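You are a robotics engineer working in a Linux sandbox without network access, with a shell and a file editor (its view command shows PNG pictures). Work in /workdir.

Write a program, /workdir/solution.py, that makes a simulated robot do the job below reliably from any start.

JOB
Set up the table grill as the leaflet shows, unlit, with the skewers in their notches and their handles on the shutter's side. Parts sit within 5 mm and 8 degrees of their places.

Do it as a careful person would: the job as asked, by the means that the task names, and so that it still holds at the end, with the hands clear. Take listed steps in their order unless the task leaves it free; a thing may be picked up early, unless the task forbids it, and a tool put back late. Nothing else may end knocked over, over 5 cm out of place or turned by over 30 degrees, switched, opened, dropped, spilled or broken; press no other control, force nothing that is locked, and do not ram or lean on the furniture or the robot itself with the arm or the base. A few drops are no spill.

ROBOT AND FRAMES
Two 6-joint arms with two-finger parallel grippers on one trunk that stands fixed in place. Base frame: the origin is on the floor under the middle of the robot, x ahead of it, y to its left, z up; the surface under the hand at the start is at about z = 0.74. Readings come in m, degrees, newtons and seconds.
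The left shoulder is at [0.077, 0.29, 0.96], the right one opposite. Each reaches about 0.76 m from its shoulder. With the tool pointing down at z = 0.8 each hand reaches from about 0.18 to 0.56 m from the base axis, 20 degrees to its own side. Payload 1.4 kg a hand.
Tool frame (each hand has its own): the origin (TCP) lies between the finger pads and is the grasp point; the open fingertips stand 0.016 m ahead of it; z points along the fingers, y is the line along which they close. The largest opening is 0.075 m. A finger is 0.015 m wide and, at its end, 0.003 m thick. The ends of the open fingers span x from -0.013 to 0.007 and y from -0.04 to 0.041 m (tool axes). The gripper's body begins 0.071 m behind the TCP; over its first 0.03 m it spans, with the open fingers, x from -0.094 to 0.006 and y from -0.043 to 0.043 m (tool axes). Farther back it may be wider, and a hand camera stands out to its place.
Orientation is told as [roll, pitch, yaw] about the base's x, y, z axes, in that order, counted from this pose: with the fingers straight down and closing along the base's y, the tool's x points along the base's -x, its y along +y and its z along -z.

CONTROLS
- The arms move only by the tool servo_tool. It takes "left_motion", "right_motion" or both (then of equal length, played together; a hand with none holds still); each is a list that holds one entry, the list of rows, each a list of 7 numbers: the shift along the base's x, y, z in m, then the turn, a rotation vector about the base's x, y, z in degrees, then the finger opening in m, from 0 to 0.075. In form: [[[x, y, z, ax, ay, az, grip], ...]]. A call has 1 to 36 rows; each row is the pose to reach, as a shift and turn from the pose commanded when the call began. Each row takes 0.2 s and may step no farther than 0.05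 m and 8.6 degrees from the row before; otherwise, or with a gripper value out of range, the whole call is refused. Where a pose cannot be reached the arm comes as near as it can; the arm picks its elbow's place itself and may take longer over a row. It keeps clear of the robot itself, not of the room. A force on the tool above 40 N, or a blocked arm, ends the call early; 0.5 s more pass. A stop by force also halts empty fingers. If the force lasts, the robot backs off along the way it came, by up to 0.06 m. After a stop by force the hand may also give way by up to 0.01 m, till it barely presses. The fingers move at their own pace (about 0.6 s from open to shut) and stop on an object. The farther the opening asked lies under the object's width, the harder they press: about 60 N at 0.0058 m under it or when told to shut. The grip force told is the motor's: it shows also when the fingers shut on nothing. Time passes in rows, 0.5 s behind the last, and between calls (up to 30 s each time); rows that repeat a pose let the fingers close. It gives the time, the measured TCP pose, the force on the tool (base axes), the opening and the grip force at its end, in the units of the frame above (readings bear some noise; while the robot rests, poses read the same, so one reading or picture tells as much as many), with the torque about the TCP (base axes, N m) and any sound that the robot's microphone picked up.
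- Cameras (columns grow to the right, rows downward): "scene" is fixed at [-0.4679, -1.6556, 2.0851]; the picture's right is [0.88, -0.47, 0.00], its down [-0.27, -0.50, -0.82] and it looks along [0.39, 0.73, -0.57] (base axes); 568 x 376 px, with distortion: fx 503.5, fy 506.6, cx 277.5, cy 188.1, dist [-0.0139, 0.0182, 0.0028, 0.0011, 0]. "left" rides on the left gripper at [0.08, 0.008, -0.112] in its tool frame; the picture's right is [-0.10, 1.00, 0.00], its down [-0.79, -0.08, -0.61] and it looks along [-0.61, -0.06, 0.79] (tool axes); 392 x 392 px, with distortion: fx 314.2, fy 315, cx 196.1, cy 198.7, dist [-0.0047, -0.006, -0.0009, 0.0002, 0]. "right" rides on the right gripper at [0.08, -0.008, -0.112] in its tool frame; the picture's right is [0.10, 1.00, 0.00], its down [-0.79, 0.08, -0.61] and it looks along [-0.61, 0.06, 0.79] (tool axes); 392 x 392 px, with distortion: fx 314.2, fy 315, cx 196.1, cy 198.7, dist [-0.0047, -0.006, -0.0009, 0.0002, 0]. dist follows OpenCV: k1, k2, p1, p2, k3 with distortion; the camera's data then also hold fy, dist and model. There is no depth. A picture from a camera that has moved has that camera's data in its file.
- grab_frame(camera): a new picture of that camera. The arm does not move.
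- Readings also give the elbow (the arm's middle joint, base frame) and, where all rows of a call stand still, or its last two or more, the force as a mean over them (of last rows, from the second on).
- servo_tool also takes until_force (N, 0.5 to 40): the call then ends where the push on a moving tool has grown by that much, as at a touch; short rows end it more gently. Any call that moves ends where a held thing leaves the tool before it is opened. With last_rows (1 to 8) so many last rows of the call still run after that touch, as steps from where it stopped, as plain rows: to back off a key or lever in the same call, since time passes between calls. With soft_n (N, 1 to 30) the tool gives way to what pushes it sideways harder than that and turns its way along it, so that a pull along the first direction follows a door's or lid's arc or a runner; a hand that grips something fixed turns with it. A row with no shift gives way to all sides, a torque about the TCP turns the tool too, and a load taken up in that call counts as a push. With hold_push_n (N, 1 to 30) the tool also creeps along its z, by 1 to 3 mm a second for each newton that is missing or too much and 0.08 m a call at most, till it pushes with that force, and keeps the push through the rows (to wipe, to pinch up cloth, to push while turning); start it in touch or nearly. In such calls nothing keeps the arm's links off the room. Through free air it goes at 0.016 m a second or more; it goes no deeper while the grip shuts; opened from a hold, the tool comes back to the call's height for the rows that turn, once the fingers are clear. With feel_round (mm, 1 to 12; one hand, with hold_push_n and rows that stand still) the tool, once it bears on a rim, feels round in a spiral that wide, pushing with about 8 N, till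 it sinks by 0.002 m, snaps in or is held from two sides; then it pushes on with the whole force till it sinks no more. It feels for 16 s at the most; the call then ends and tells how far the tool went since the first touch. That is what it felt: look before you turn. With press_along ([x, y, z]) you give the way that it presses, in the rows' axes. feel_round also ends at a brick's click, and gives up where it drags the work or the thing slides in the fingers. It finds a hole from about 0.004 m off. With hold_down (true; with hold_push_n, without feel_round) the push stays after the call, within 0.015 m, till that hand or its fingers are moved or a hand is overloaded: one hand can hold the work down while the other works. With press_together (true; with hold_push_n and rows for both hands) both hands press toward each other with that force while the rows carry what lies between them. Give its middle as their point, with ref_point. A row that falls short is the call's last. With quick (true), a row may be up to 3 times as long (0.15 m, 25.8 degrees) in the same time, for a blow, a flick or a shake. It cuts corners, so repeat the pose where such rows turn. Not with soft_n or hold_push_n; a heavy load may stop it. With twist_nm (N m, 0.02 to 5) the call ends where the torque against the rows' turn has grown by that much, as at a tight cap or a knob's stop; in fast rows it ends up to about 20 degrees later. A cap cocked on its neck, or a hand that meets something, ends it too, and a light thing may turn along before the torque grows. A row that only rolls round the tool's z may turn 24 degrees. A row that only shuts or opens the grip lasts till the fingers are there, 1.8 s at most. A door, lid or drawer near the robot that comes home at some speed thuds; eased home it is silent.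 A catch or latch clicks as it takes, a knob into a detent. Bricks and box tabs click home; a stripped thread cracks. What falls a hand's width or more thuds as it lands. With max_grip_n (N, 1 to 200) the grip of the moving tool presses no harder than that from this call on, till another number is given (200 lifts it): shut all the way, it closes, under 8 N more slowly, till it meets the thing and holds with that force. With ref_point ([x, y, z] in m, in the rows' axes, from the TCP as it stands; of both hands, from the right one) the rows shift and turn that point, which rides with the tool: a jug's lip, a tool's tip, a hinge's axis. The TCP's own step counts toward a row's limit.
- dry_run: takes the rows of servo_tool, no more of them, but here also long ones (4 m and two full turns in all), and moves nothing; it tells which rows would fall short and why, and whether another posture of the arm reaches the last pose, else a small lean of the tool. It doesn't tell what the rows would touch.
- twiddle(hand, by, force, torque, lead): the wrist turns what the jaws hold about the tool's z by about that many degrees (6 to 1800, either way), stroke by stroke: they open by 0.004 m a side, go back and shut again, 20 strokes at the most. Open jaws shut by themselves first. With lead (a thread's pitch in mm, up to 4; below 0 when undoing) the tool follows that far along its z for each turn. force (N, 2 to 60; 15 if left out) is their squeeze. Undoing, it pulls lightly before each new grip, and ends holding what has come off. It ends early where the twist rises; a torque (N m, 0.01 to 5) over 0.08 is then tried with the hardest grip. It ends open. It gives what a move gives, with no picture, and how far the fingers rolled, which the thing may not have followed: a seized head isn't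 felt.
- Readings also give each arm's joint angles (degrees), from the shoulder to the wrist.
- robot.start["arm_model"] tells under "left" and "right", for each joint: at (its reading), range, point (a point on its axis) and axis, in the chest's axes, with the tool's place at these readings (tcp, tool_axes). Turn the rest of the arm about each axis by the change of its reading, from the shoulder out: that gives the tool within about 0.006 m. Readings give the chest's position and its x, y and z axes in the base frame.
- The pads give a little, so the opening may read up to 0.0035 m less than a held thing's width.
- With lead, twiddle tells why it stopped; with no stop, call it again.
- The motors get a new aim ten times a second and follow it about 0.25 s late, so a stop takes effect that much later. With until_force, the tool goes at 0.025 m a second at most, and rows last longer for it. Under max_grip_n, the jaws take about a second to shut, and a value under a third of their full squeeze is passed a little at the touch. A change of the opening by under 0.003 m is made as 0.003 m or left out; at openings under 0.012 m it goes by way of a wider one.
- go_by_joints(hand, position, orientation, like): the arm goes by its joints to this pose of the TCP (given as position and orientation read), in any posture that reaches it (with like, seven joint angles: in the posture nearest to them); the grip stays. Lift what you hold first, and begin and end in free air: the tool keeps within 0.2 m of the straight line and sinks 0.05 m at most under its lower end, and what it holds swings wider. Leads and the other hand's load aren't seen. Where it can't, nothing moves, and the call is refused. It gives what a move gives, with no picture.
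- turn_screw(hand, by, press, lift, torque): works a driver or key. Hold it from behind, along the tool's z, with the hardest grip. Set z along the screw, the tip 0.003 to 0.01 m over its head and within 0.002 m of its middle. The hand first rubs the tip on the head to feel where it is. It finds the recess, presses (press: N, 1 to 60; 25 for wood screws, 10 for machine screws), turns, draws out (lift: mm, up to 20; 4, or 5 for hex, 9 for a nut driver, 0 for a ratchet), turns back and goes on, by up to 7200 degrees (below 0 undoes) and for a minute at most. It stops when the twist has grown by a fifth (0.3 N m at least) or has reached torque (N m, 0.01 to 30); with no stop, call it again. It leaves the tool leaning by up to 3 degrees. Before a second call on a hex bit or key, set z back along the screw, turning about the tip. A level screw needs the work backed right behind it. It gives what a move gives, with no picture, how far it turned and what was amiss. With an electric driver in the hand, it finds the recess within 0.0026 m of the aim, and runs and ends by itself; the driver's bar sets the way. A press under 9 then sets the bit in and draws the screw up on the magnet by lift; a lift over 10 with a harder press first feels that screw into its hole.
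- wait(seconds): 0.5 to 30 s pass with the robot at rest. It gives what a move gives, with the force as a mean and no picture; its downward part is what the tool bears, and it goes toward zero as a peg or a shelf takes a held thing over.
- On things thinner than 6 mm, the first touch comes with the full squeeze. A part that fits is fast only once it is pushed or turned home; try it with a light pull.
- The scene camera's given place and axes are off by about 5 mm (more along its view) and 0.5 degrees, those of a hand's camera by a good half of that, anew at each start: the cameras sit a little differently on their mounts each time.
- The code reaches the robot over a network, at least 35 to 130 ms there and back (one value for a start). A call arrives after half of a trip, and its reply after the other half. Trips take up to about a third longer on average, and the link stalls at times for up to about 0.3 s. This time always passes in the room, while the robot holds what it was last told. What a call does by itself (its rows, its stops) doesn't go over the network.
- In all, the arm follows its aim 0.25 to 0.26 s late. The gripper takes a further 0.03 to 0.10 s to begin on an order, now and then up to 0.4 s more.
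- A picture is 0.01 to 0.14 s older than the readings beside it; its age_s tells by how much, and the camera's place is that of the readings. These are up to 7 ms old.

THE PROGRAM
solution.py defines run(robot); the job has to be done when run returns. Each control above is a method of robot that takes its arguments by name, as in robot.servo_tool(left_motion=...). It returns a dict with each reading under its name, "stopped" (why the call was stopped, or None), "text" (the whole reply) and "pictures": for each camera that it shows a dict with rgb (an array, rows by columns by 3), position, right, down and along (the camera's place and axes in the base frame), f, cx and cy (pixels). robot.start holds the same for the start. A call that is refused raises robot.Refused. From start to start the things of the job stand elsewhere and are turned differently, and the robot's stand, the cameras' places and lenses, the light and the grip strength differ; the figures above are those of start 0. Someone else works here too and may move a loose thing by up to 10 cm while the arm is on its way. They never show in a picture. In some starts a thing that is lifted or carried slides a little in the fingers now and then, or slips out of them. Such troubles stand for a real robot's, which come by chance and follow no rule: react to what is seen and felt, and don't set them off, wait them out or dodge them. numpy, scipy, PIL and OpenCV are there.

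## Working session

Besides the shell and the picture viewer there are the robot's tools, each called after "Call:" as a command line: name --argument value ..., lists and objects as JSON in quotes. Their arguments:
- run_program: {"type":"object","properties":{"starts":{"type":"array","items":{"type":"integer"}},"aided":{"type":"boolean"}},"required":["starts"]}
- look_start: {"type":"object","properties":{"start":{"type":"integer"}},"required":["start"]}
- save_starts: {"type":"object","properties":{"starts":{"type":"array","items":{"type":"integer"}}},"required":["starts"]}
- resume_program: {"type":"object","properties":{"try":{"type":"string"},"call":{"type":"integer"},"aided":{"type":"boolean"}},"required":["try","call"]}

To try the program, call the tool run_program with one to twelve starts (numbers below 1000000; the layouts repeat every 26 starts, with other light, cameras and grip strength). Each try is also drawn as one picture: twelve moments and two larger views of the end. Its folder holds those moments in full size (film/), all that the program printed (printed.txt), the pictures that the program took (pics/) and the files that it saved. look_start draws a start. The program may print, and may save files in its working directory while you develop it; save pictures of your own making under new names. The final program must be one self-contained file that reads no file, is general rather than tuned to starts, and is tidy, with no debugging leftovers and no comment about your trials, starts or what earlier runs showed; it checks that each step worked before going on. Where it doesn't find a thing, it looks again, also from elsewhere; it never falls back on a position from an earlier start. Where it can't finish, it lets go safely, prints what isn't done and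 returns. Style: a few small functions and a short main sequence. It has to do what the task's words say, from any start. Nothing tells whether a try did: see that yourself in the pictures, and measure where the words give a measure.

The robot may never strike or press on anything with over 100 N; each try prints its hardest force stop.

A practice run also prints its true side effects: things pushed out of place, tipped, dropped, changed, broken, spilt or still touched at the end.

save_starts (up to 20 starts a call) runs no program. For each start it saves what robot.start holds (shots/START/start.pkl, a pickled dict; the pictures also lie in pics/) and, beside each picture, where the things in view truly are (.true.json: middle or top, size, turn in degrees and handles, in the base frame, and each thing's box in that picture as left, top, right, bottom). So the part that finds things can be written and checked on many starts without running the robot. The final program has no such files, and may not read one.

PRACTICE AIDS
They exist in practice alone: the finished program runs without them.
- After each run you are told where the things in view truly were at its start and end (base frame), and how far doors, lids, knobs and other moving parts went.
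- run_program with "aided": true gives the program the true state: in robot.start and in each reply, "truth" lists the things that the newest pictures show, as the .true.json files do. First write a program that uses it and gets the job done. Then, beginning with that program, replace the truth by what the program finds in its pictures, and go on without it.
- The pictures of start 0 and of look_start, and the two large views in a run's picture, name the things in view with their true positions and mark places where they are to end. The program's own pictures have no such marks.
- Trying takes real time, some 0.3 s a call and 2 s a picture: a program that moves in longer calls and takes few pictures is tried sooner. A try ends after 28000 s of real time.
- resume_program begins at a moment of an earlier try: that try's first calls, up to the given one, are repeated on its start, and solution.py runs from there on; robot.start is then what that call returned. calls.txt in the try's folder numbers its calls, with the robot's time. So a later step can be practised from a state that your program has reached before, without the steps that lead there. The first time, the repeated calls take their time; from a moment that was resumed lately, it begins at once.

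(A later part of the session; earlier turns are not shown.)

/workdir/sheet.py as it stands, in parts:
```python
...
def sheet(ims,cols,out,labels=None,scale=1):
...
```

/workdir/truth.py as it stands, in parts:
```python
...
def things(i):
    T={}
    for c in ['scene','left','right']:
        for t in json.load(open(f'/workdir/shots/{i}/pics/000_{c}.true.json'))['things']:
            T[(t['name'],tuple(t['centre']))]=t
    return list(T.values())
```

```bash
cd /workdir; cat src/b_see.py; cat t1.py; cat sheet.py; cat cam.py; cat truth.py; cat pg.py; cat plot.py
```

```text
# ---------------------------------------------------------------- pictures

def camera_pose(picture):
    pose = shift(*picture['position'])
    pose[:3, :3] = Rotation.from_matrix(np.array([picture[key] for key in ('right', 'down', 'along')]).T).as_matrix()
    return pose


def project(lens, points):
    """The pixels of points given in the camera's frame."""
    depth = np.maximum(points[..., Z], 1e-3)
    x, y = (points[..., X] / depth).clip(-1.5, 1.5), (points[..., Y] / depth).clip(-1.5, 1.5)
    k1, k2, p1, p2 = lens['dist'][:4]
    r = x * x + y * y
    scale = 1 + k1 * r + k2 * r * r
    return np.stack([lens['cx'] + lens['f'] * (x * scale + 2 * p1 * x * y + p2 * (r + 2 * x * x)),
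                     lens['cy'] + lens['fy'] * (y * scale + p1 * (r + 2 * y * y) + 2 * p2 * x * y)], -1)


def lookup(image, pixels):
    """The image's values at the pixels, nought outside."""
    column, row = np.moveaxis(np.rint(pixels).astype(int), -1, 0)
    height, width = image.shape[-2:]
    inside = (column >= 0) & (column < width) & (row >= 0) & (row < height)
    return image[..., row.clip(0, height - 1), column.clip(0, width - 1)] * inside


def unobstructed(lens, mount, width):
    """Which pixels the hand's own gripper leaves free."""
    free = np.zeros(lens['rgb'].shape[:2], np.uint8)
    free[1:-1, 1:-1] = 1
    body = np.array(list(itertools.product((-0.094, 0.007), (-0.07, 0.07), (-0.064, -0.09))))
    for piece in finger_pieces(width) + [body]:
        cv2.fillConvexPoly(free, cv2.convexHull(np.rint(project(lens, apply(inv(mount), piece))).astype(np.int32)), 0)
    return cv2.erode(free, np.ones((7, 7), np.uint8)) > 0


class View:
    """A picture of a hand camera, and the means to fit shapes to it."""

    def __init__(self, picture, joints, free):
        self.picture, self.joints, self.free = picture, joints, free
        self.tones = cv2.GaussianBlur(np.sqrt(picture['rgb'].astype(np.float32)), (0, 0), 0.7)

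    @lru_cache(maxsize=8)
    def edge_maps(self, blur):
        """How much edge there is near each pixel, for twelve directions."""
        dx, dy = (cv2.Sobel(self.tones, cv2.CV_32F, *order) / 8 for order in ((1, 0), (0, 1)))
        strongest = (dx * dx + dy * dy).argmax(-1)[..., None]
        dx, dy = (np.take_along_axis(d, strongest, -1)[..., 0] for d in (dx, dy))
        strength, angle = np.minimum(np.hypot(dx, dy), 0.4) * self.free, np.arctan2(dy, dx)
        return [cv2.GaussianBlur(strength * np.cos(angle - k * np.pi / 12) ** 8, (0, 0), blur) for k in range(12)]

    def visible(self, shape, pose, blockers):
        """The outline's points in sight, their pixels, the normals there and their weights.

        The pose is given in the camera's frame, as are those of the blockers (pairs of a shape and a pose).
        """
        points, ways, weights = shape.outline(inv(pose)[:3, 3])
        seen = lookup(self.free, project(self.picture, apply(pose, points)))
        for other, place in [(shape, pose), *blockers]:
            local, eye = apply(inv(place) @ pose, points), inv(place)[:3, 3]
            if other is shape or hidden(local[seen], eye, other.bounds[None]).any():
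                seen[seen] = ~hidden(local[seen], eye, other.cores)
        pixels = project(self.picture, apply(pose, points[seen]))
        along = project(self.picture, apply(pose, points[seen] + MM * ways[seen])) - pixels
        size = norm(along, axis=1) + 1e-9
        return points[seen], pixels, along[:, ::-1] * (-1, 1) / size[:, None], weights[seen] * np.minimum(size, 1)

    def nearest_edges(self, pixels, normals, reach):
        """How far along each normal the likeliest edge lies, and whether there is one."""
        steps = np.arange(-reach - 1, reach + 1.1, 0.5)
        across = pixels[:, None] + steps[:, None] * normals[:, None]
        profile = np.mean([cv2.remap(self.tones, (across + k * normals[:, None, ::-1] * (1, -1)).astype(np.float32),
                                     None, cv2.INTER_LINEAR, borderMode=cv2.BORDER_REPLICATE) for k in range(-2, 3)], 0)
        slope = norm(profile[:, 2:] - profile[:, :-2], axis=-1)
        before, here, after, steps = slope[:, :-2], slope[:, 1:-1], slope[:, 2:], steps[2:-2]
        peaks = (here >= before) & (here > after) & (here > 0.2)
        score = peaks * np.minimum(here, 1.5) * np.exp(-(steps / reach) ** 2)
        best = np.arange(len(pixels)), score.argmax(1)
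        fine = 0.25 * (before - after)[best] / np.minimum((before - 2 * here + after)[best], -1e-6)
        return steps[best[1]] + fine.clip(-0.25, 0.25), peaks[best]

    def rough_fit(self, shape, pose, spread, blockers):
        """The twist, out of many drawn from the spread (a covariance), that best lays the outline on edges."""
        points, _, normals, _ = self.visible(shape, pose, blockers)
        some = slice(None, None, len(points) // 250 + 1)
        points, normals = points[some], normals[some]
        bins = np.rint(np.arctan2(normals[:, 1], normals[:, 0]) * 12 / np.pi).astype(int) % 12
        middle, scatter = np.zeros(6), 2 * spread
        for blur in (4, 4, 2.5, 2.5, 1.3, 1.3):
            tries = middle + RNG.normal(size=(400, 6)) @ np.linalg.cholesky(scatter).T
            pixels = project(self.picture, apply(pose @ twist(tries), points))
            score = sum(lookup(edges, pixels[:, bins == k]).sum(1) for k, edges in enumerate(self.edge_maps(blur)))
            score = score * (1 - 0.004 * np.sum(tries @ inv(spread) * tries, 1))
            best = tries[np.argsort(-score)[:30]]
            middle, scatter = best[:10].mean(0), np.cov(best.T) + 0.1 * scatter
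        return middle

    def fit(self, shape, pose, spread, blockers=()):
        """The twist that lays the shape on the picture, its covariance, and the share of the outline that fits."""
        if len(self.visible(shape, pose, blockers)[0]) < 12:
            return np.zeros(6), spread, 0.0
        starts = np.zeros(6), self.rough_fit(shape, pose, spread, blockers)
        return max((self.fine_fit(shape, pose, spread, blockers, start) for start in starts), key=lambda fit: fit[2])

    def fine_fit(self, shape, pose, spread, blockers, move):
        for reach in (4, 3, 3, 2, 2, 1.5):
            points, pixels, normals, weights = self.visible(shape, pose @ twist(move), blockers)
            if len(points) < 12:
                return np.zeros(6), spread, 0.0
            offsets, found = self.nearest_edges(pixels, normals, reach)
            nudged = project(self.picture, apply(pose @ twist(move + 1e-5 * np.eye(6)), points))
            slopes = np.sum((nudged - pixels) * normals, -1).T / 1e-5
            step = np.zeros(6)
            for _ in range(5):
                misfit = offsets - slopes @ step
                trust = found * weights * min(2, 300 / len(points)) / (1 + (misfit / (0.35 * reach)) ** 2)
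                left = inv(slopes.T * trust @ slopes + inv(spread))
                step = left @ (slopes.T @ (trust * offsets) - inv(spread) @ move)
            move = move + step
        return move, left, np.average(found & (np.abs(misfit) < 1), weights=np.sqrt(weights) + 1e-9)
from core import *
import pickle
from sheet import sheet
from pg import draw
from cam import start
np.set_printoptions(precision=2,suppress=True,linewidth=170)
def reading(r,s):
    T=shift(*r[s+'_position']);T[:3,:3]=Rotation.from_euler('xyz',r[s+'_orientation'],degrees=True).as_matrix();return T@DOWN
if __name__=='__main__':
  ims=[];D=[]
  for i in range(28):
    r=start(i)
    for s in('left','right'):
        pic=r['pictures'][s];M=inv(reading(r,s))@camera_pose(pic)
        v=View(pic,None,np.ones((392,392),bool));sh=Shape(lumps=[p/MM for p in finger_pieces(r[s+'_gripper_width'])[:2]],step=1)
        C=np.diag([3*MM]*3+[0.4*DEG]*3)**2
        x,C2,q=v.fit(sh,inv(M),C);D.append(np.r_[x[:3]/MM,x[3:]/DEG,q])
        if i<4:
            print(untwist(M)[:3]/MM,Rotation.from_matrix(M[:3,:3]).as_euler('xyz',degrees=True))
            ims.append(draw(dict(rgb=np.clip((pic['rgb']/255.)**0.6*280,0,255).astype(np.uint8)),[v.visible(sh,inv(M)@twist(x),())[1]],4)[550:900,250:1350])
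  D=np.array(D);print(D[:16]);print(np.median(D[::2],0),np.median(D[1::2],0),D.std(0))
  sheet(ims,2,'view/a.png',None,.9)
import sys,pickle,numpy as np
from PIL import Image, ImageDraw
def sheet(ims,cols,out,labels=None,scale=1):
    ims=[Image.fromarray(i) if isinstance(i,np.ndarray) else (Image.open(i) if isinstance(i,str) else i) for i in ims]
    ims=[i.resize((int(i.width*scale),int(i.height*scale)),Image.LANCZOS) if scale!=1 else i for i in ims]
    w=max(i.width for i in ims);h=max(i.height for i in ims)
    rows=(len(ims)+cols-1)//cols
    S=Image.new('RGB',(w*cols,h*rows))
    d=ImageDraw.Draw(S)
    for k,i in enumerate(ims):
        S.paste(i,(k%cols*w,k//cols*h))
        if labels: d.text((k%cols*w+3,k//cols*h+3),str(labels[k]),fill=(0,255,255))
    S.save(out)
if __name__=='__main__':
    out=sys.argv[1];cols=int(sys.argv[2]);scale=float(sys.argv[3])
    fs=sys.argv[4:]
    sheet(fs,cols,out,[f.split('/')[-1] for f in fs],scale)
import numpy as np,pickle
def ray(p,u,v):
    d=np.array(p['right'])*(u-p['cx'])/p['f']+np.array(p['down'])*(v-p['cy'])/p['fy']+np.array(p['along'])
    return d
def hit(p,u,v,z):
    d=ray(p,u,v);o=np.array(p['position']);return o+d*(z-o[2])/d[2]
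def proj(p,X):
    X=np.asarray(X,float)-np.array(p['position'])
    z=X@np.array(p['along'])
    return np.stack([p['cx']+p['f']*(X@np.array(p['right']))/z,p['cy']+p['fy']*(X@np.array(p['down']))/z],-1)
def start(i): return pickle.load(open(f'/workdir/shots/{i}/start.pkl','rb'))
import json,glob
def things(i):
    T={}
    for c in ['scene','left','right']:
        for t in json.load(open(f'/workdir/shots/{i}/pics/000_{c}.true.json'))['things']:
            T[(t['name'],tuple(t['centre']))]=t
    return list(T.values())
# offline photogrammetry helpers
import numpy as np,cv2,pickle
from scipy.optimize import least_squares
from scipy.ndimage import map_coordinates
from kin import *
from sheet import sheet
from PIL import Image
np.set_printoptions(precision=2,suppress=True,linewidth=170)
def pose(p,R):
    T=np.eye(4);T[:3,:3]=R;T[:3,3]=p;return T
def se3(x): return pose(x[:3],rv(x[3:6]))
def flat(x,y,z,yaw): return pose([x,y,z],rv([0,0,np.radians(yaw)]))
inv=np.linalg.inv
def app(T,X): return X@T[:3,:3].T+T[:3,3]
def campose(pic):
    M=np.array([pic['right'],pic['down'],pic['along']]).T
    return pose(pic['position'],Rot.from_matrix(M).as_matrix())
def project(pic,X):
    x=X[...,0]/X[...,2];y=X[...,1]/X[...,2];r=x*x+y*y;k=pic['dist'];f=1+k[0]*r+k[1]*r*r
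    return np.stack([pic['cx']+pic['f']*(x*f+2*k[2]*x*y+k[3]*(r+2*x*x)),pic['cy']+pic['fy']*(y*f+k[2]*(r+2*y*y)+2*k[3]*x*y)],-1)
def inside(B,P): return ((P[:,None]>B[None,:,0::2])&(P[:,None]<B[None,:,1::2])).all(-1).any(-1)
def edge_index(B,step):
    """samples as (box, axis, corner a, corner b, fraction)"""
    out=[]
    for i,b in enumerate(B):
        for ax in range(3):
            L=b[2*ax+1]-b[2*ax];n=max(1,int(L/step))
            for u in (0,1):
                for v in (0,1):
                    out+=[(i,ax,u,v,(k+.5)/n) for k in range(n)]
    I=np.array(out);P,D=edge_points(B,I)
    ax=I[:,1].astype(int);E=np.eye(3);U=E[(ax+1)%3]*2e-4;V=E[(ax+2)%3]*2e-4
    c=sum(inside(B,P+a*U+b*V).astype(int) for a in(-1,1) for b in(-1,1))
    return I[c%2==1]
def edge_points(B,I):
    i,ax,u,v=I[:,:4].astype(int).T;t=I[:,4];n=np.arange(len(I));P=np.zeros((len(I),3))
    P[n,ax]=B[i,2*ax]*(1-t)+B[i,2*ax+1]*t
    P[n,(ax+1)%3]=B[i,2*((ax+1)%3)+u];P[n,(ax+2)%3]=B[i,2*((ax+2)%3)+v]
    return P,np.eye(3)[ax]
def hidden(B,P,eye):
    d=eye-P;d[np.abs(d)<1e-9]=1e-9
    a=(B[None,:,0::2]+1e-4-P[:,None])/d[:,None];b=(B[None,:,1::2]-1e-4-P[:,None])/d[:,None]
    lo=np.minimum(a,b).max(-1);hi=np.maximum(a,b).min(-1)
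    return ((hi>np.maximum(lo,1e-3))&(lo<1)).any(-1)
def finger_mask(pics):
    m=np.percentile(np.array([p['rgb'].max(-1) for p in pics]),85,axis=0)<105
    m=m.astype(np.uint8);m[330:]=1;m[:130]=0
    m[:]=np.maximum.accumulate(m,axis=0)
    return cv2.dilate(m,np.ones((7,7),np.uint8))>0
def prep(pic,s=0.7): return cv2.GaussianBlur(np.sqrt(pic['rgb'].astype(np.float32)),(0,0),s)
def visible(pic,mask,T,B,P,D):
    X=app(T,P);uv=project(pic,X);h,w=mask.shape
    k=(X[:,2]>0.02)&(np.abs(X[:,:2]).max(1)<X[:,2])&(uv>3).all(1)&(uv[:,0]<w-4)&(uv[:,1]<h-4)
    k[k]=~mask[uv[k,1].astype(int),uv[k,0].astype(int)]
    k[k]=~hidden(B,P[k],inv(T)[:3,3])
    t=project(pic,app(T,P[k]+1e-4*D[k]))-uv[k];t/=np.linalg.norm(t,axis=1,keepdims=True)
    return k,uv[k],np.stack([-t[:,1],t[:,0]],1)
def search(img,uv,n,reach):
    s=np.arange(-reach-1,reach+1.1,0.5);t=np.stack([n[:,1],-n[:,0]],1)
    pr=0
    for a in(-2,-1,0,1,2):
        q=(uv[:,None]+s[None,:,None]*n[:,None]+a*t[:,None]).astype(np.float32)
        pr=pr+cv2.remap(img,q[...,0],q[...,1],cv2.INTER_LINEAR,borderMode=cv2.BORDER_REPLICATE)/5
    g=np.linalg.norm(pr[:,2:]-pr[:,:-2],axis=-1);s=s[1:-1]
    pk=(g[:,1:-1]>=g[:,:-2])&(g[:,1:-1]>g[:,2:])
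    sc=np.where(pk,np.minimum(g[:,1:-1],1.5)*np.exp(-0.5*(s[1:-1]/(0.7*reach))**2),0)
    j=sc.argmax(1)+1;i=np.arange(len(uv));a,b,c=g[i,j-1],g[i,j],g[i,j+1]
    off=s[j]+0.25*(a-c)/np.minimum(a-2*b+c,-1e-6)
    return off,np.where(sc.max(1)>0,b,0)
def draw(pic,uvs,scale=3,cols=None):
    im=cv2.resize(pic['rgb'],None,fx=scale,fy=scale,interpolation=cv2.INTER_CUBIC)
    for j,uv in enumerate(uvs):
        for u,v in uv: cv2.circle(im,(int((u+.5)*scale),int((v+.5)*scale)),1,[(0,255,255),(255,0,255),(0,255,0),(255,0,0)][j%4],-1)
    return im
def omaps(img,mask,blur):
    gx=cv2.Sobel(img,cv2.CV_32F,1,0)/8;gy=cv2.Sobel(img,cv2.CV_32F,0,1)/8
    k=(gx*gx+gy*gy).argmax(-1)[...,None];gx=np.take_along_axis(gx,k,-1)[...,0];gy=np.take_along_axis(gy,k,-1)[...,0]
    m=np.minimum(np.hypot(gx,gy),0.6)*~mask;a=np.arctan2(gy,gx)
    return np.array([cv2.GaussianBlur(m*np.cos(a-b)**8,(0,0),blur) for b in np.arange(12)*np.pi/12])
def coarse(pic,mask,T,B,I,rad=45):
    P,D=edge_points(B,I);M=omaps(prep(pic,1),mask,2.5);best=(-1,)
    M=np.pad(M,((0,0),(rad+2,rad+2),(rad+2,rad+2)))
    for roll in np.arange(-6,7,2):
      for dz in(-.012,0,.012):
        T1=se3([0,0,dz,0,0,np.radians(roll)])@T
        k,uv,n=visible(pic,mask,T1,B,P,D)
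        if k.sum()<20:continue
        b=np.round(np.arctan2(n[:,1],n[:,0])/(np.pi/12)).astype(int)%12;u=np.round(uv).astype(int)+2
        S=sum(M[bb,y:y+2*rad+1,x:x+2*rad+1] for bb,(x,y) in zip(b,u))/k.sum()
        j=np.unravel_index(S.argmax(),S.shape)
        if S.max()>best[0]:best=(S.max(),se3([0,0,0,-(j[0]-rad)/314,(j[1]-rad)/314,0])@T1)
    return best[-1] if len(best)>1 else T
def refine(pic,mask,T,B,I,reaches=(10,8,6,4,3,2,2),T0=None):
    P,D=edge_points(B,I);img=prep(pic)
    for reach in reaches:
        k,uv,n=visible(pic,mask,T,B,P,D)
        if k.sum()<10:return T,0,np.eye(6)
        off,g=search(img,uv,n,reach);w=(g>0.25)*1.0
        X=app(T,P[k])
        J=np.stack([((project(pic,app(se3(e*1e-5),X))-uv)*n).sum(1)/1e-5 for e in np.eye(6)],1)
        x=np.zeros(6)
        for _ in range(6):
            r=off-J@x;W=w/(1+(r/(0.25*reach))**2)
            H=J.T@(J*W[:,None]);x=np.linalg.solve(H+np.diag([1/.005**2]*3+[1/.03**2]*3)*.05*reach,J.T@(W*off))
        T=se3(x)@T
    return T,((np.abs(off)<1)&(g>.25)).mean(),H
def bundle(model,p,views,reaches=(4,3,3,2,2,1.5,1.5),free=None,step=0.004,prior=None,fixpose=False):
    """views: list of [pic,mask,T]; returns p"""
    p=np.array(p,float);imgs=[prep(v[0]) for v in views];free=np.arange(len(p)) if free is None else np.array(free)
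    for reach in reaches:
        B=model(p);I=edge_index(B,step);P,D=edge_points(B,I)
        dP=[(edge_points(model(p+1e-3*np.eye(len(p))[j]),I)[0]-P)/1e-3 for j in free]
        S=np.eye(len(free))*0.3;b=np.zeros(len(free));keep=[];res=[]
        for v,img in zip(views,imgs):
            pic,mask,T=v;k,uv,n=visible(pic,mask,T,B,P,D)
            if k.sum()<8:keep.append(None);continue
            off,g=search(img,uv,n,reach);w=(g>0.25)/(1+(off/(0.4*reach))**2);X=app(T,P[k]);res+=list(off[g>.25])
            J=np.stack([((project(pic,app(se3(e*1e-5),X))-uv)*n).sum(1)/1e-5 for e in np.eye(6)],1)
            K=np.stack([((project(pic,app(T,P[k]+d[k]*1e-2))-uv)*n).sum(1)/1e-2 for d in dP],1)
            Hi=inv(J.T@(J*w[:,None])+np.diag([1/.005**2]*3+[1/.03**2]*3)*(1e9 if fixpose else .05));C=J.T@(K*w[:,None]);a=J.T@(w*off)
            S+=K.T@(K*w[:,None])-C.T@Hi@C;b+=K.T@(w*off)-C.T@Hi@a;keep.append((Hi,C,a))
        dp=np.linalg.solve(S,b);p[free]+=dp
        for v,kk in zip(views,keep):
            if kk:v[2]=se3(kk[0]@(kk[2]-kk[1]@dp))@v[2]
        print(reach,p,'med',np.median(np.abs(res)).round(2))
    print('sd',np.sqrt(np.diag(inv(S)))*0.5)
    return p
import numpy as np,cv2
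def plot(series,w=900,h=180,lim=None,title=''):
    im=np.full((h,w,3),255,np.uint8);a=np.concatenate([np.ravel(s) for s in series]);lo,hi=lim or (a.min(),a.max())
    Y=lambda v:int(h-10-(v-lo)/(hi-lo+1e-12)*(h-20))
    step=10**np.floor(np.log10((hi-lo)/2+1e-12));step*=1 if (hi-lo)/step<8 else 2
    for v in np.arange(np.ceil(lo/step),hi/step+.01)*step:
        cv2.line(im,(30,Y(v)),(w,Y(v)),(0,0,0) if abs(v)<1e-9 else (220,220,220));cv2.putText(im,'%g'%round(v,4),(0,Y(v)+4),0,0.35,(0,0,0))
    for s,c in zip(series,[(0,0,255),(255,0,0),(0,150,0),(200,100,0),(150,0,150),(0,150,150)]):
        P=[(int(35+i/len(s)*(w-40)),Y(v)) for i,v in enumerate(s)]
        for p,q in zip(P,P[1:]):cv2.line(im,p,q,c)
        for p in P:cv2.circle(im,p,2,c,-1)
    cv2.putText(im,title,(40,12),0,0.45,(0,0,0));return im
```

View /workdir/start0/pics/000_scene.png

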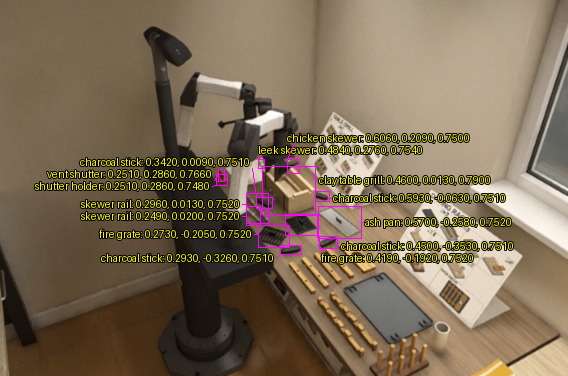

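```bash
cd /workdir; ls view runs/005_start19 runs/005_start19/film | head -80; python -c "
from truth import things
for i in (0,):
    for t in things(i): print(t)
"; cat shots/0/pics/000_scene.true.json | head -c 1500; cat shots/0/pics/000_left.json; cat e3.py | head -80
```

```text
runs/005_start19:
calls.txt
film
film.png
log.pkl
pics
printed.txt
solution.py

runs/005_start19/film:
00_0s.png
01_17s.png
02_28s.png
03_46s.png
04_65s.png
05_83s.png
06_95s.png
07_115s.png
08_138s.png
09_164s.png
10_183s.png
11_207s.png

view:
a.png
b.png
c.png
leaf2.png
{'name': 'ash pan', 'centre': [0.57, -0.258, 0.752], 'size': [0.2, 0.076, 0.024], 'yaw': -84.0, 'tilt': 0, 'foot_top_z': [0.74, 0.764], 'box': [27, 199, 166, 243]}
{'name': 'fire grate', 'centre': [0.273, -0.205, 0.752], 'size': [0.11, 0.097, 0.024], 'yaw': 126.0, 'tilt': 0, 'foot_top_z': [0.74, 0.764], 'box': [63, -2, 202, 74]}
{'name': 'fire grate', 'centre': [0.419, -0.192, 0.752], 'size': [0.11, 0.097, 0.024], 'yaw': -92.0, 'tilt': 0, 'foot_top_z': [0.74, 0.764], 'box': [95, 93, 190, 175]}
{'name': 'charcoal stick', 'centre': [0.293, -0.326, 0.751], 'size': [0.085, 0.025, 0.023], 'yaw': -14.0, 'tilt': 0, 'foot_top_z': [0.74, 0.763], 'box': [-3, -1, 22, 54]}
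{'name': 'charcoal stick', 'centre': [0.45, -0.353, 0.751], 'size': [0.085, 0.025, 0.023], 'yaw': 6.0, 'tilt': 0, 'foot_top_z': [0.74, 0.763], 'box': [-3, 115, 35, 178]}
{'name': 'charcoal stick', 'centre': [0.593, -0.063, 0.751], 'size': [0.085, 0.025, 0.023], 'yaw': 124.0, 'tilt': 0, 'foot_top_z': [0.74, 0.763]}
{'name': 'charcoal stick', 'centre': [0.342, 0.009, 0.751], 'size': [0.085, 0.025, 0.023], 'yaw': -69.0, 'tilt': 0, 'foot_top_z': [0.74, 0.763], 'box': [281, 79, 362, 115]}
{'name': 'vent shutter', 'centre': [0.251, 0.286, 0.766], 'size': [0.056, 0.006, 0.045], 'yaw': -91.0, 'tilt': 0, 'foot_top_z': [0.744, 0.789]}
{'name': 'skewer rail', 'centre': [0.249, 0.02, 0.752], 'size': [0.26, 0.009, 0.024], 'yaw': 96.0, 'tilt': 0, 'foot_top_z': [0.74, 0.764], 'box': [227, -2, 395, 9]}
{'name': 'skewer rail', 'centre': [0.296, 0.013, 0.752], 'size': [0.26, 0.009, 0.024], 'yaw': -90.0, 'tilt': 0, 'foot_top_z': [0.74, 0.764], 'box': [214, 32, 396, 67]}
{'name': 'chicken skewer', 'centre': [0.335, 0.241, 0.754], 'size': [0.027, 0.166, 0.021], 'yaw': 176.0, 'tilt': 0, 'foot_top_z': [0.744, 0.765]}
{'name': 'leek skewer', 'centre': [0.484, 0.276, 0.754], 'size': [0.027, 0.166, 0.021], 'yaw': 0.0, 'tilt': 0, 'foot_top_z': [0.744, 0.765]}
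{'name': 'leek skewer', 'centre': [0.532, 0.276, 0.754], 'size': [0.027, 0.166, 0.021], 'yaw': 0.0, 'tilt': 0, 'foot_top_z': [0.744, 0.765]}
{'name': 'chicken skewer', 'centre': [0.606, 0.209, 0.75], 'size': [0.027, 0.166, 0.021], 'yaw': 170.0, 'tilt': 0, 'foot_top_z': [0.74, 0.761]}
{'name': 'clay table grill', 'centre': [0.46, 0.013, 0.79], 'size': [0.26, 0.143, 0.1], 'yaw': -90.0, 'tilt': 0, 'foot_top_z': [0.74, 0.84], 'box': [190, 131, 396, 278]}
{'name': 'shutter holder', 'centre': [0.251, 0.286, 0.748], 'size': [0.072, 0.032, 0.016], 'yaw': -91.0, 'tilt': 0, 'foot_top_z': [0.74, 0.756]}
{"time_s": 0.0, "things": [{"name": "ash pan", "centre": [0.57, -0.258, 0.752], "size": [0.2, 0.076, 0.024], "yaw": -84.0, "tilt": 0, "foot_top_z": [0.74, 0.764], "box": [318, 206, 361, 238]}, {"name": "fire grate", "centre": [0.273, -0.205, 0.752], "size": [0.11, 0.097, 0.024], "yaw": 126.0, "tilt": 0, "foot_top_z": [0.74, 0.764], "box": [258, 225, 289, 247]}, {"name": "fire grate", "centre": [0.419, -0.192, 0.752], "size": [0.11, 0.097, 0.024], "yaw": -92.0, "tilt": 0, "foot_top_z": [0.74, 0.764], "box": [285, 214, 317, 235]}, {"name": "charcoal stick", "centre": [0.293, -0.326, 0.751], "size": [0.085, 0.025, 0.023], "yaw": -14.0, "tilt": 0, "foot_top_z": [0.74, 0.763], "box": [280, 245, 301, 254]}, {"name": "charcoal stick", "centre": [0.45, -0.353, 0.751], "size": [0.085, 0.025, 0.023], "yaw": 6.0, "tilt": 0, "foot_top_z": [0.74, 0.763], "box": [319, 236, 337, 248]}, {"name": "charcoal stick", "centre": [0.593, -0.063, 0.751], "size": [0.085, 0.025, 0.023], "yaw": 124.0, "tilt": 0, "foot_top_z": [0.74, 0.763], "box": [315, 191, 329, 201]}, {"name": "charcoal stick", "centre": [0.342, 0.009, 0.751], "size": [0.085, 0.025, 0.023], "yaw": -69.0, "tilt": 0, "foot_top_z": [0.74, 0.763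], "box": [256, 197, 272, 208]}, {"name": "vent shutter", "centre": [0.251, 0.286, 0.766], "size": [0.056, 0.006, 0.045], "yaw": -91.0, "tilt": 0, "foot_top_z": [0.744, 0.789], "box": [218, 169, 224, 181]}, {"name": "skewer rail", "centre": [0.249, 0.02, 0.752], "size": [0.26, 0.009, 0.024], "yaw"{"position": [0.2253, 0.1427, 1.105], "right": [0.1009, 0.9949, -0.0045], "down": [0.7876, -0.077, 0.6114], "along": [0.608, -0.0652, -0.7913], "f": 314.2, "cx": 196.1, "cy": 198.7, "fy": 315.0, "dist": [-0.0047, -0.006, -0.0009, 0.0002, 0], "model": "radial", "age_s": 0.049}from e2 import *
G=flat(0.465,0.113,0.74,-90)
D2=[(i,s,q,T,W,G) for i,s,q,T,W in data]
for i,W,T,H,q,name in pickle.load(open('p2.pkl','rb')):
    if name=='pan':continue
    C=inv(H+np.eye(6))*6+np.diag([2e-4**2]*3+[1e-3**2]*3)
    D2.append((i,L[i]['side'],Q[i],T,np.linalg.cholesky(inv(C)).T,W))
GR={d[0]:grav(d[1],d[2]) for d in D2}
def fit(mode,side):
    def res(x,raw=False):
        out=[];y=x
        for i,s,q,T,W,G in D2:
            if s!=side:continue
            dq=np.radians(y[:6]);
            if 'g' in mode:dq=dq+np.radians(y[12:18])*GR[i]
            if 'b' in mode and i>0 and L[i-1]['side']==s:dq=dq+np.radians(y[18:24])*np.sign(q-Q[i-1])
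            if 'l' in mode:dq=dq+np.radians(y[30:36])*np.tanh(GR[i]/0.05)
            if 's' in mode:dq=dq+y[24:30]*0.01*(q-np.radians([0,25,85,55,0,0]))
            C=pose(*fk(s,q+dq))@MOUNT[s]@se3(np.r_[y[6:9]*1e-3,np.radians(y[9:12])])
            if 'p' in mode:C=se3(np.r_[y[36:39]*1e-3,0,0,0])@C
            if 't' in mode:
                o=pose([.06,.3 if s=='left' else -.3,.96],np.eye(3));C=o@se3(np.r_[0,0,0,np.radians(y[39:41]),0])@inv(o)@C
            E=inv(C)@G@inv(T);e=np.r_[E[:3,3],cv2.Rodrigues(E[:3,:3])[0].ravel()]
            if raw: out.append(np.r_[(app(E,T[:3,3])-T[:3,3])*1e3,np.degrees(e[3:])])
            else: out.append(W@e)
        if raw:return np.array(out)
        return np.r_[np.concatenate(out),(y/np.r_[[3]*6,[3]*3,[1]*3,[1]*6,[1]*6,[3]*6,[1]*6,[10]*3,[2]*2])]
    x=np.zeros(41)
    for it in range(4):
        r=res(x);J=np.stack([(res(x+e*1e-3)-r)/1e-3 for e in np.eye(41)],1);w=1/np.sqrt(1+(r/(4 if it else 100))**2);x-=np.linalg.lstsq(J*w[:,None],r*w,rcond=None)[0]
    e=res(x,True);print(side,mode,'cost',round((res(x)**2).sum()),'n',len(e)*6,'med',np.median(np.abs(e),0)*1.48)
    y=x;print('   off',y[:6],'cam',y[6:12],*[(m,y[k:k+6].round(2).tolist()) for m,k in(('g',12),('b',18),('s',24),('l',30),('p',36)) if m in mode])
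for side in('left','right'):
  for m in('','g','s','p','pt','pg','pgb','pgbsl'):fit(m,side)
```

View /workdir/view/leaf2.png

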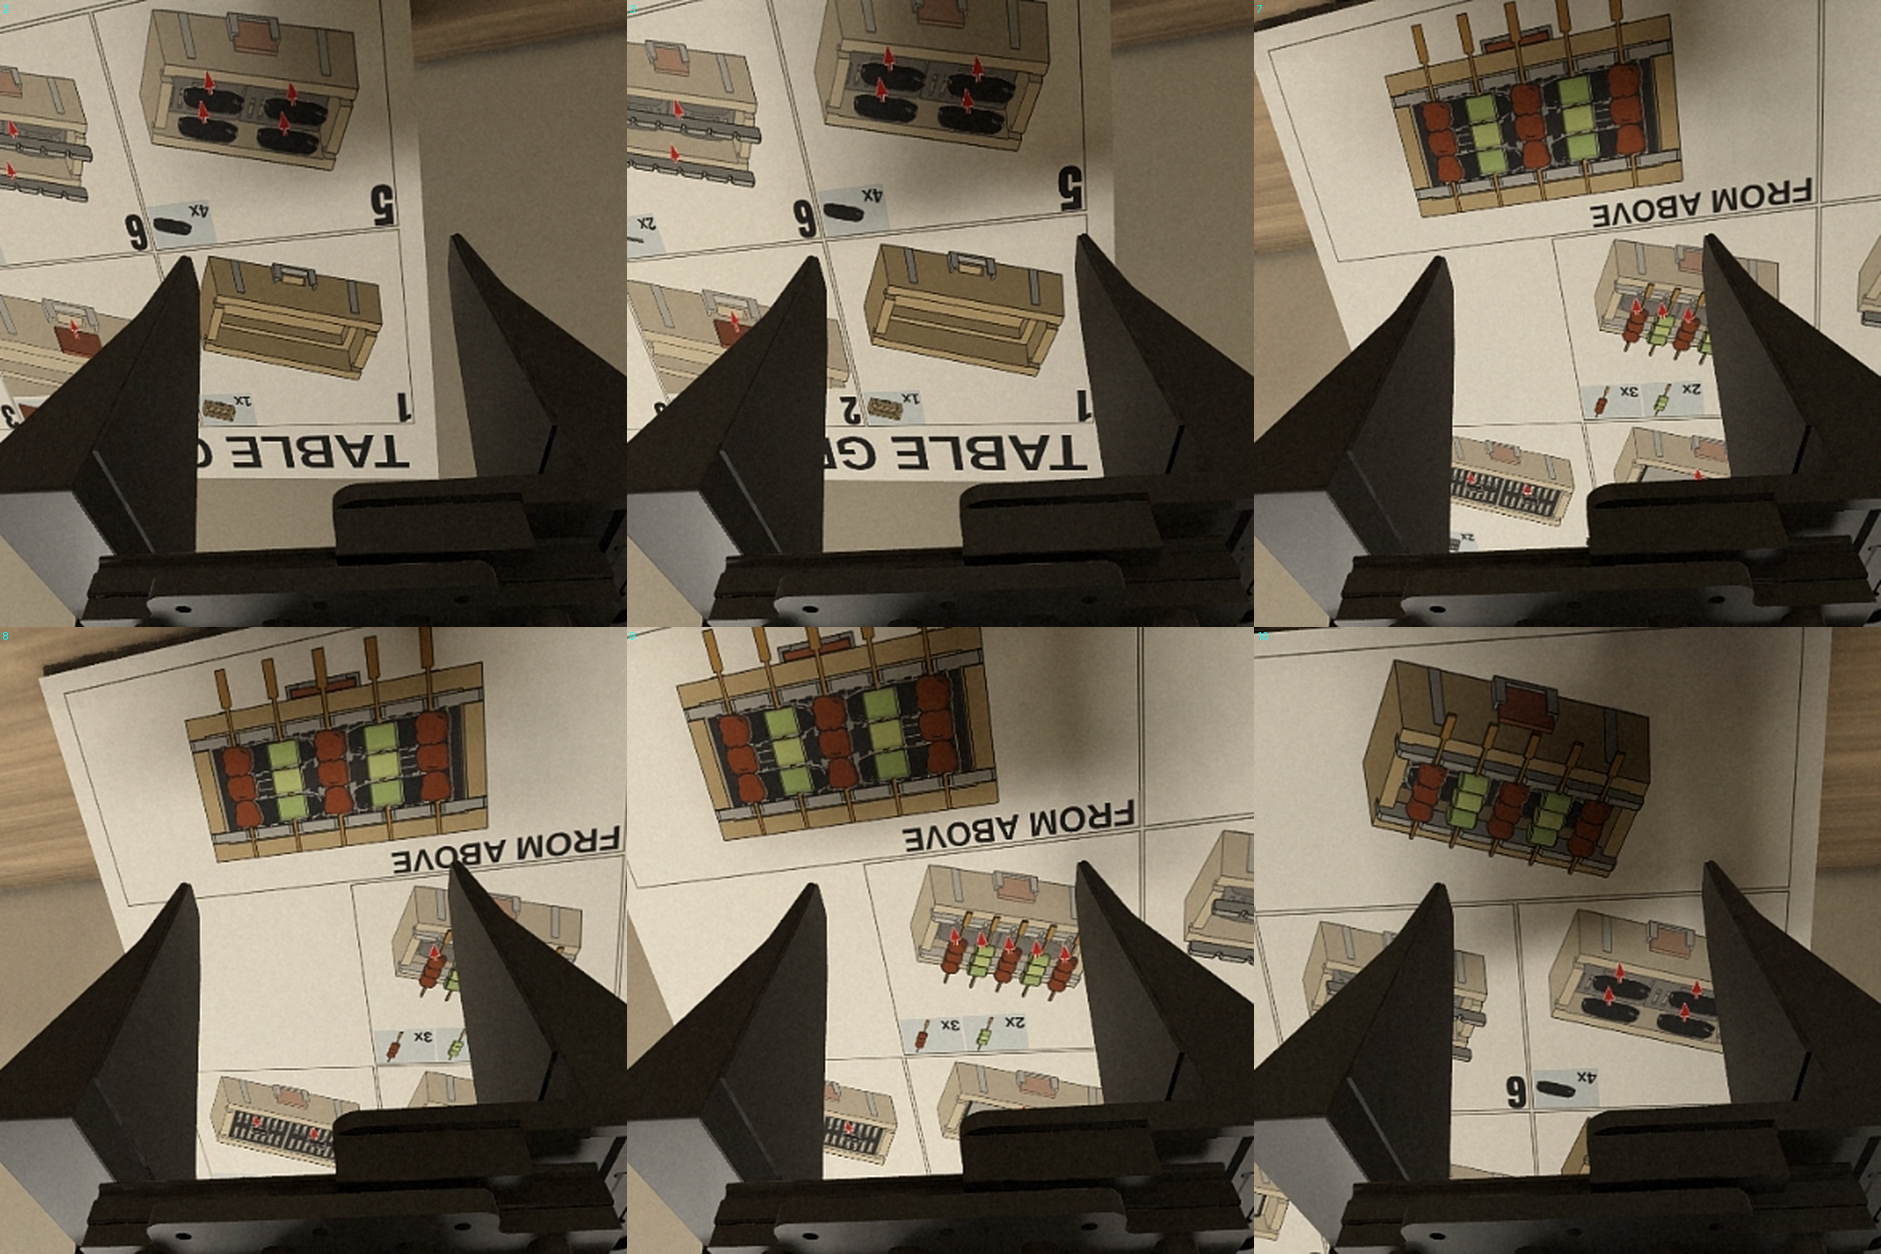

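```bash
cd /workdir; python -c "
import pickle
from sheet import sheet
L=pickle.load(open('runs/005_start19/log.pkl','rb'))
ids=[0,12,30,40,44,48,52,54,90,96,101,104]
sheet([L[i]['pic']['rgb'] for i in ids],4,'view/a.png',ids)
print(L[0]['read'].keys())
print(L[0]['read']['text'])
"; cat runs/005_start19/solution.py | head -90
```

```text
dict_keys(['stopped', 'clock', 'left_position', 'left_orientation', 'left_force', 'left_wrist_torque', 'left_gripper_width', 'left_gripper_force', 'left_joint angles', 'left_elbow', 'right_position', 'right_orientation', 'right_force', 'right_wrist_torque', 'right_gripper_width', 'right_gripper_force', 'right_joint angles', 'right_elbow', "left joints allow a turn about the tool's z of", 'chest position', 'chest axes'])
import numpy as np
from scipy.spatial.transform import Rotation as Rot
R0=np.diag([-1.,1,-1])
def ori(r=0,p=0,y=0): return Rot.from_euler('xyz',[r,p,y],degrees=True).as_matrix()@R0
def rv(v): return Rot.from_rotvec(v).as_matrix()
UP,FORE,BEND,LINK,TZ,TX=0.264,0.25224,np.radians(13.76),0.0739,0.1663,0.0441
def fk(side,q,full=False):
    """q: 6 joint angles in radians (canonical: azimuth ccw, shoulder, elbow, wrist pitch, wrist side, roll)"""
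    s=1 if side=='left' else -1
    p=np.array([0.06,0.3*s,0.96]);R=rv([0,0,q[0]]);pts=[p];ax=[R[:,2]]
    p=p+R@[0.02,0,0];R=R@rv([0,q[1],0]);pts.append(p);ax.append(R[:,1])
    p=p+R@[0,0,UP];R=R@rv([0,q[2],0]);pts.append(p);ax.append(R[:,1])
    p=p+R@[-0.06,0,0.245];R=R@rv([0,q[3],0]);pts.append(p);ax.append(R[:,1])
    p=p+R@[0,0,LINK];R=R@rv([q[4],0,0]);pts.append(p);ax.append(R[:,0])
    R=R@rv([0,0,q[5]]);pts.append(p);ax.append(R[:,2])
    p=p+R@[TX,0,TZ]
    return (p,R,np.array(pts),np.array(ax)) if full else (p,R)
LO=np.radians([-140,-88,2,-88,-88,-118]);HI=np.radians([140,118,175,88,88,118])
def ik(side,p,R):
    s=1 if side=='left' else -1
    W=p-R@[TX,0,TZ]-[0.06,0.3*s,0.96]
    a=np.arctan2(W[1],W[0]);M=rv([0,0,-a])@R
    pitch=np.arctan2(M[0,2],M[2,2])%(2*np.pi);q4=-np.arcsin(M[1,2]);q5=np.arctan2(M[1,0],M[1,1])
    r=np.hypot(W[0],W[1])-0.02-LINK*np.sin(pitch);h=W[2]-LINK*np.cos(pitch)
    d=np.hypot(r,h);c=(d*d-UP**2-FORE**2)/(2*UP*FORE)
    if abs(c)>1:return None
    e=np.arccos(c);q1=np.arctan2(r,h)-np.arctan2(FORE*np.sin(e),UP+FORE*c)
    return np.array([a,q1,e+BEND,pitch-q1-e-BEND,q4,q5])
def ok(side,p,R,m=3):
    q=ik(side,np.array(p,float),R)
    return q is not None and (q>LO+np.radians(m)).all() and (q<HI-np.radians(m)).all() and q[2]>BEND+np.radians(12)
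import pickle
class Arm:
    def __init__(s,robot,side,log):
        s.robot,s.side,s.log=robot,side,log
        s.read(robot.start);s.grip=0.075
    def read(s,r):
        s.r=r
        s.p=np.array(r[s.side+'_position']);s.R=ori(*r[s.side+'_orientation'])
        s.F=np.array(r[s.side+'_force']);s.w=r[s.side+'_gripper_width']
    def play(s,poses,**kw):
        rows=[[*map(float,p-s.p),*map(float,Rot.from_matrix(R@s.R.T).as_rotvec(degrees=True)),float(s.grip)] for p,R in poses]
        r=s.robot.servo_tool(**{s.side+'_motion':[rows]},**kw)
        s.read(r);p,R=poses[-1]
        print(s.side,'cmd',p.round(4),'err',((s.p-p)*1000).round(1),Rot.from_matrix(s.R@R.T).as_rotvec(degrees=True).round(1),'F',s.F,'w',s.w,r['stopped'],r['clock'],r['text'][:r['text'].find('clock')].strip())
        return r
    def line(s,p=None,R=None,grip=None,step=0.04,turn=7,hold=0,**kw):
        p=s.p if p is None else np.array(p,float);R=s.R if R is None else R
        if grip is not None:s.grip=grip
        d=p-s.p;w=Rot.from_matrix(R@s.R.T).as_rotvec()
        n=int(max(1,np.ceil(np.linalg.norm(d)/step),np.ceil(np.degrees(np.linalg.norm(w))/turn)))
        return s.play([(s.p+d*k/n,rv(w*k/n)@s.R) for k in list(range(1,n+1))+[n]*hold],**kw)
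    def go(s,p,R,grip=None):
        if grip is not None:s.grip=grip
        a=ik(s.side,s.p,s.R);b=ik(s.side,np.array(p,float),R)
        for n in range(1,60):
            P=[fk(s.side,a+(b-a)*k/n) for k in range(n+1)]
            if all(np.linalg.norm(u[0]-v[0])<0.04 and Rot.from_matrix(u[1]@v[1].T).magnitude()<0.13 for u,v in zip(P,P[1:])):break
        P=P[1:]
        while P:
            r=s.play(P[:30]);P=P[30:]
        return r
    def look(s,tag=''):
        r=s.robot.grab_frame(camera=s.side)
        s.log.append(dict(tag=tag,side=s.side,read={k:v for k,v in s.r.items() if k not in('text','pictures','truth')},pic=r['pictures'][s.side],truth=r.get('truth')))
        return r
def view(side,X,dist,yaw,tilt,roll=0):
    R=rv([0,0,np.radians(yaw)])@rv([0,-np.radians(tilt),0])@rv([np.radians(roll),0,0])@R0
    d=np.array([-np.sin(np.radians(22)),0,np.cos(np.radians(22))])
    return np.array(X)-R@(d*dist+[0.08,0,-0.112]),R
def tour(A,X,n,rng,tag,dist=(0.2,0.34),zmin=0.89,yaws=(-110,110),spread=(0.02,0.06,0),xmax=0.58):
    V=[]
    for _ in range(5000):
        if len(V)==n:break
        p,R=view(A.side,np.array(X)+rng.uniform(-1,1,3)*spread,rng.uniform(*dist),rng.uniform(*yaws),rng.uniform(-25,35),rng.uniform(-25,25))
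        cam=p+R@[0.08,0,-0.112];tail=p+R@[-0.095,0,-0.05]
        if ok(A.side,p,R,6) and min(p[2],cam[2]-0.02,tail[2]-0.01)>zmin and max(p[0],tail[0]-0.04)<xmax and min(p[0],cam[0])>0.17: V.append((p,R))
    q=ik(A.side,A.p,A.R)
    while V:
        k=int(np.argmin([np.abs(ik(A.side,*v)-q).sum() for v in V]));v=V.pop(k);q=ik(A.side,*v)
        A.go(*v);A.look(tag)
def run(robot):
    log=[];rng=np.random.default_rng(0)
    L=Arm(robot,'left',log);Rr=Arm(robot,'right',log)
    G=np.array([0.46,0.113,0.80])
    Rr.go([0.3,-0.35,1.0],ori())
    tour(L,G,40,rng,'grill')
    L.go([0.3,0.3,1.0],ori())
    tour(L,[0.44,0.41,0.75],8,rng,'skewers',(0.18,0.25),0.80,spread=(0.05,0.01,0))
    tour(L,[0.251,0.405,0.76],6,rng,'shutter',(0.17,0.22),0.82,spread=(0,0,0))Traceback (most recent call last):
  File "<string>", line 8, in <module>
    print(L[0]['read']['text'])
          ~~~~~~~~~~~~^^^^^^^^
KeyError: 'text'
```

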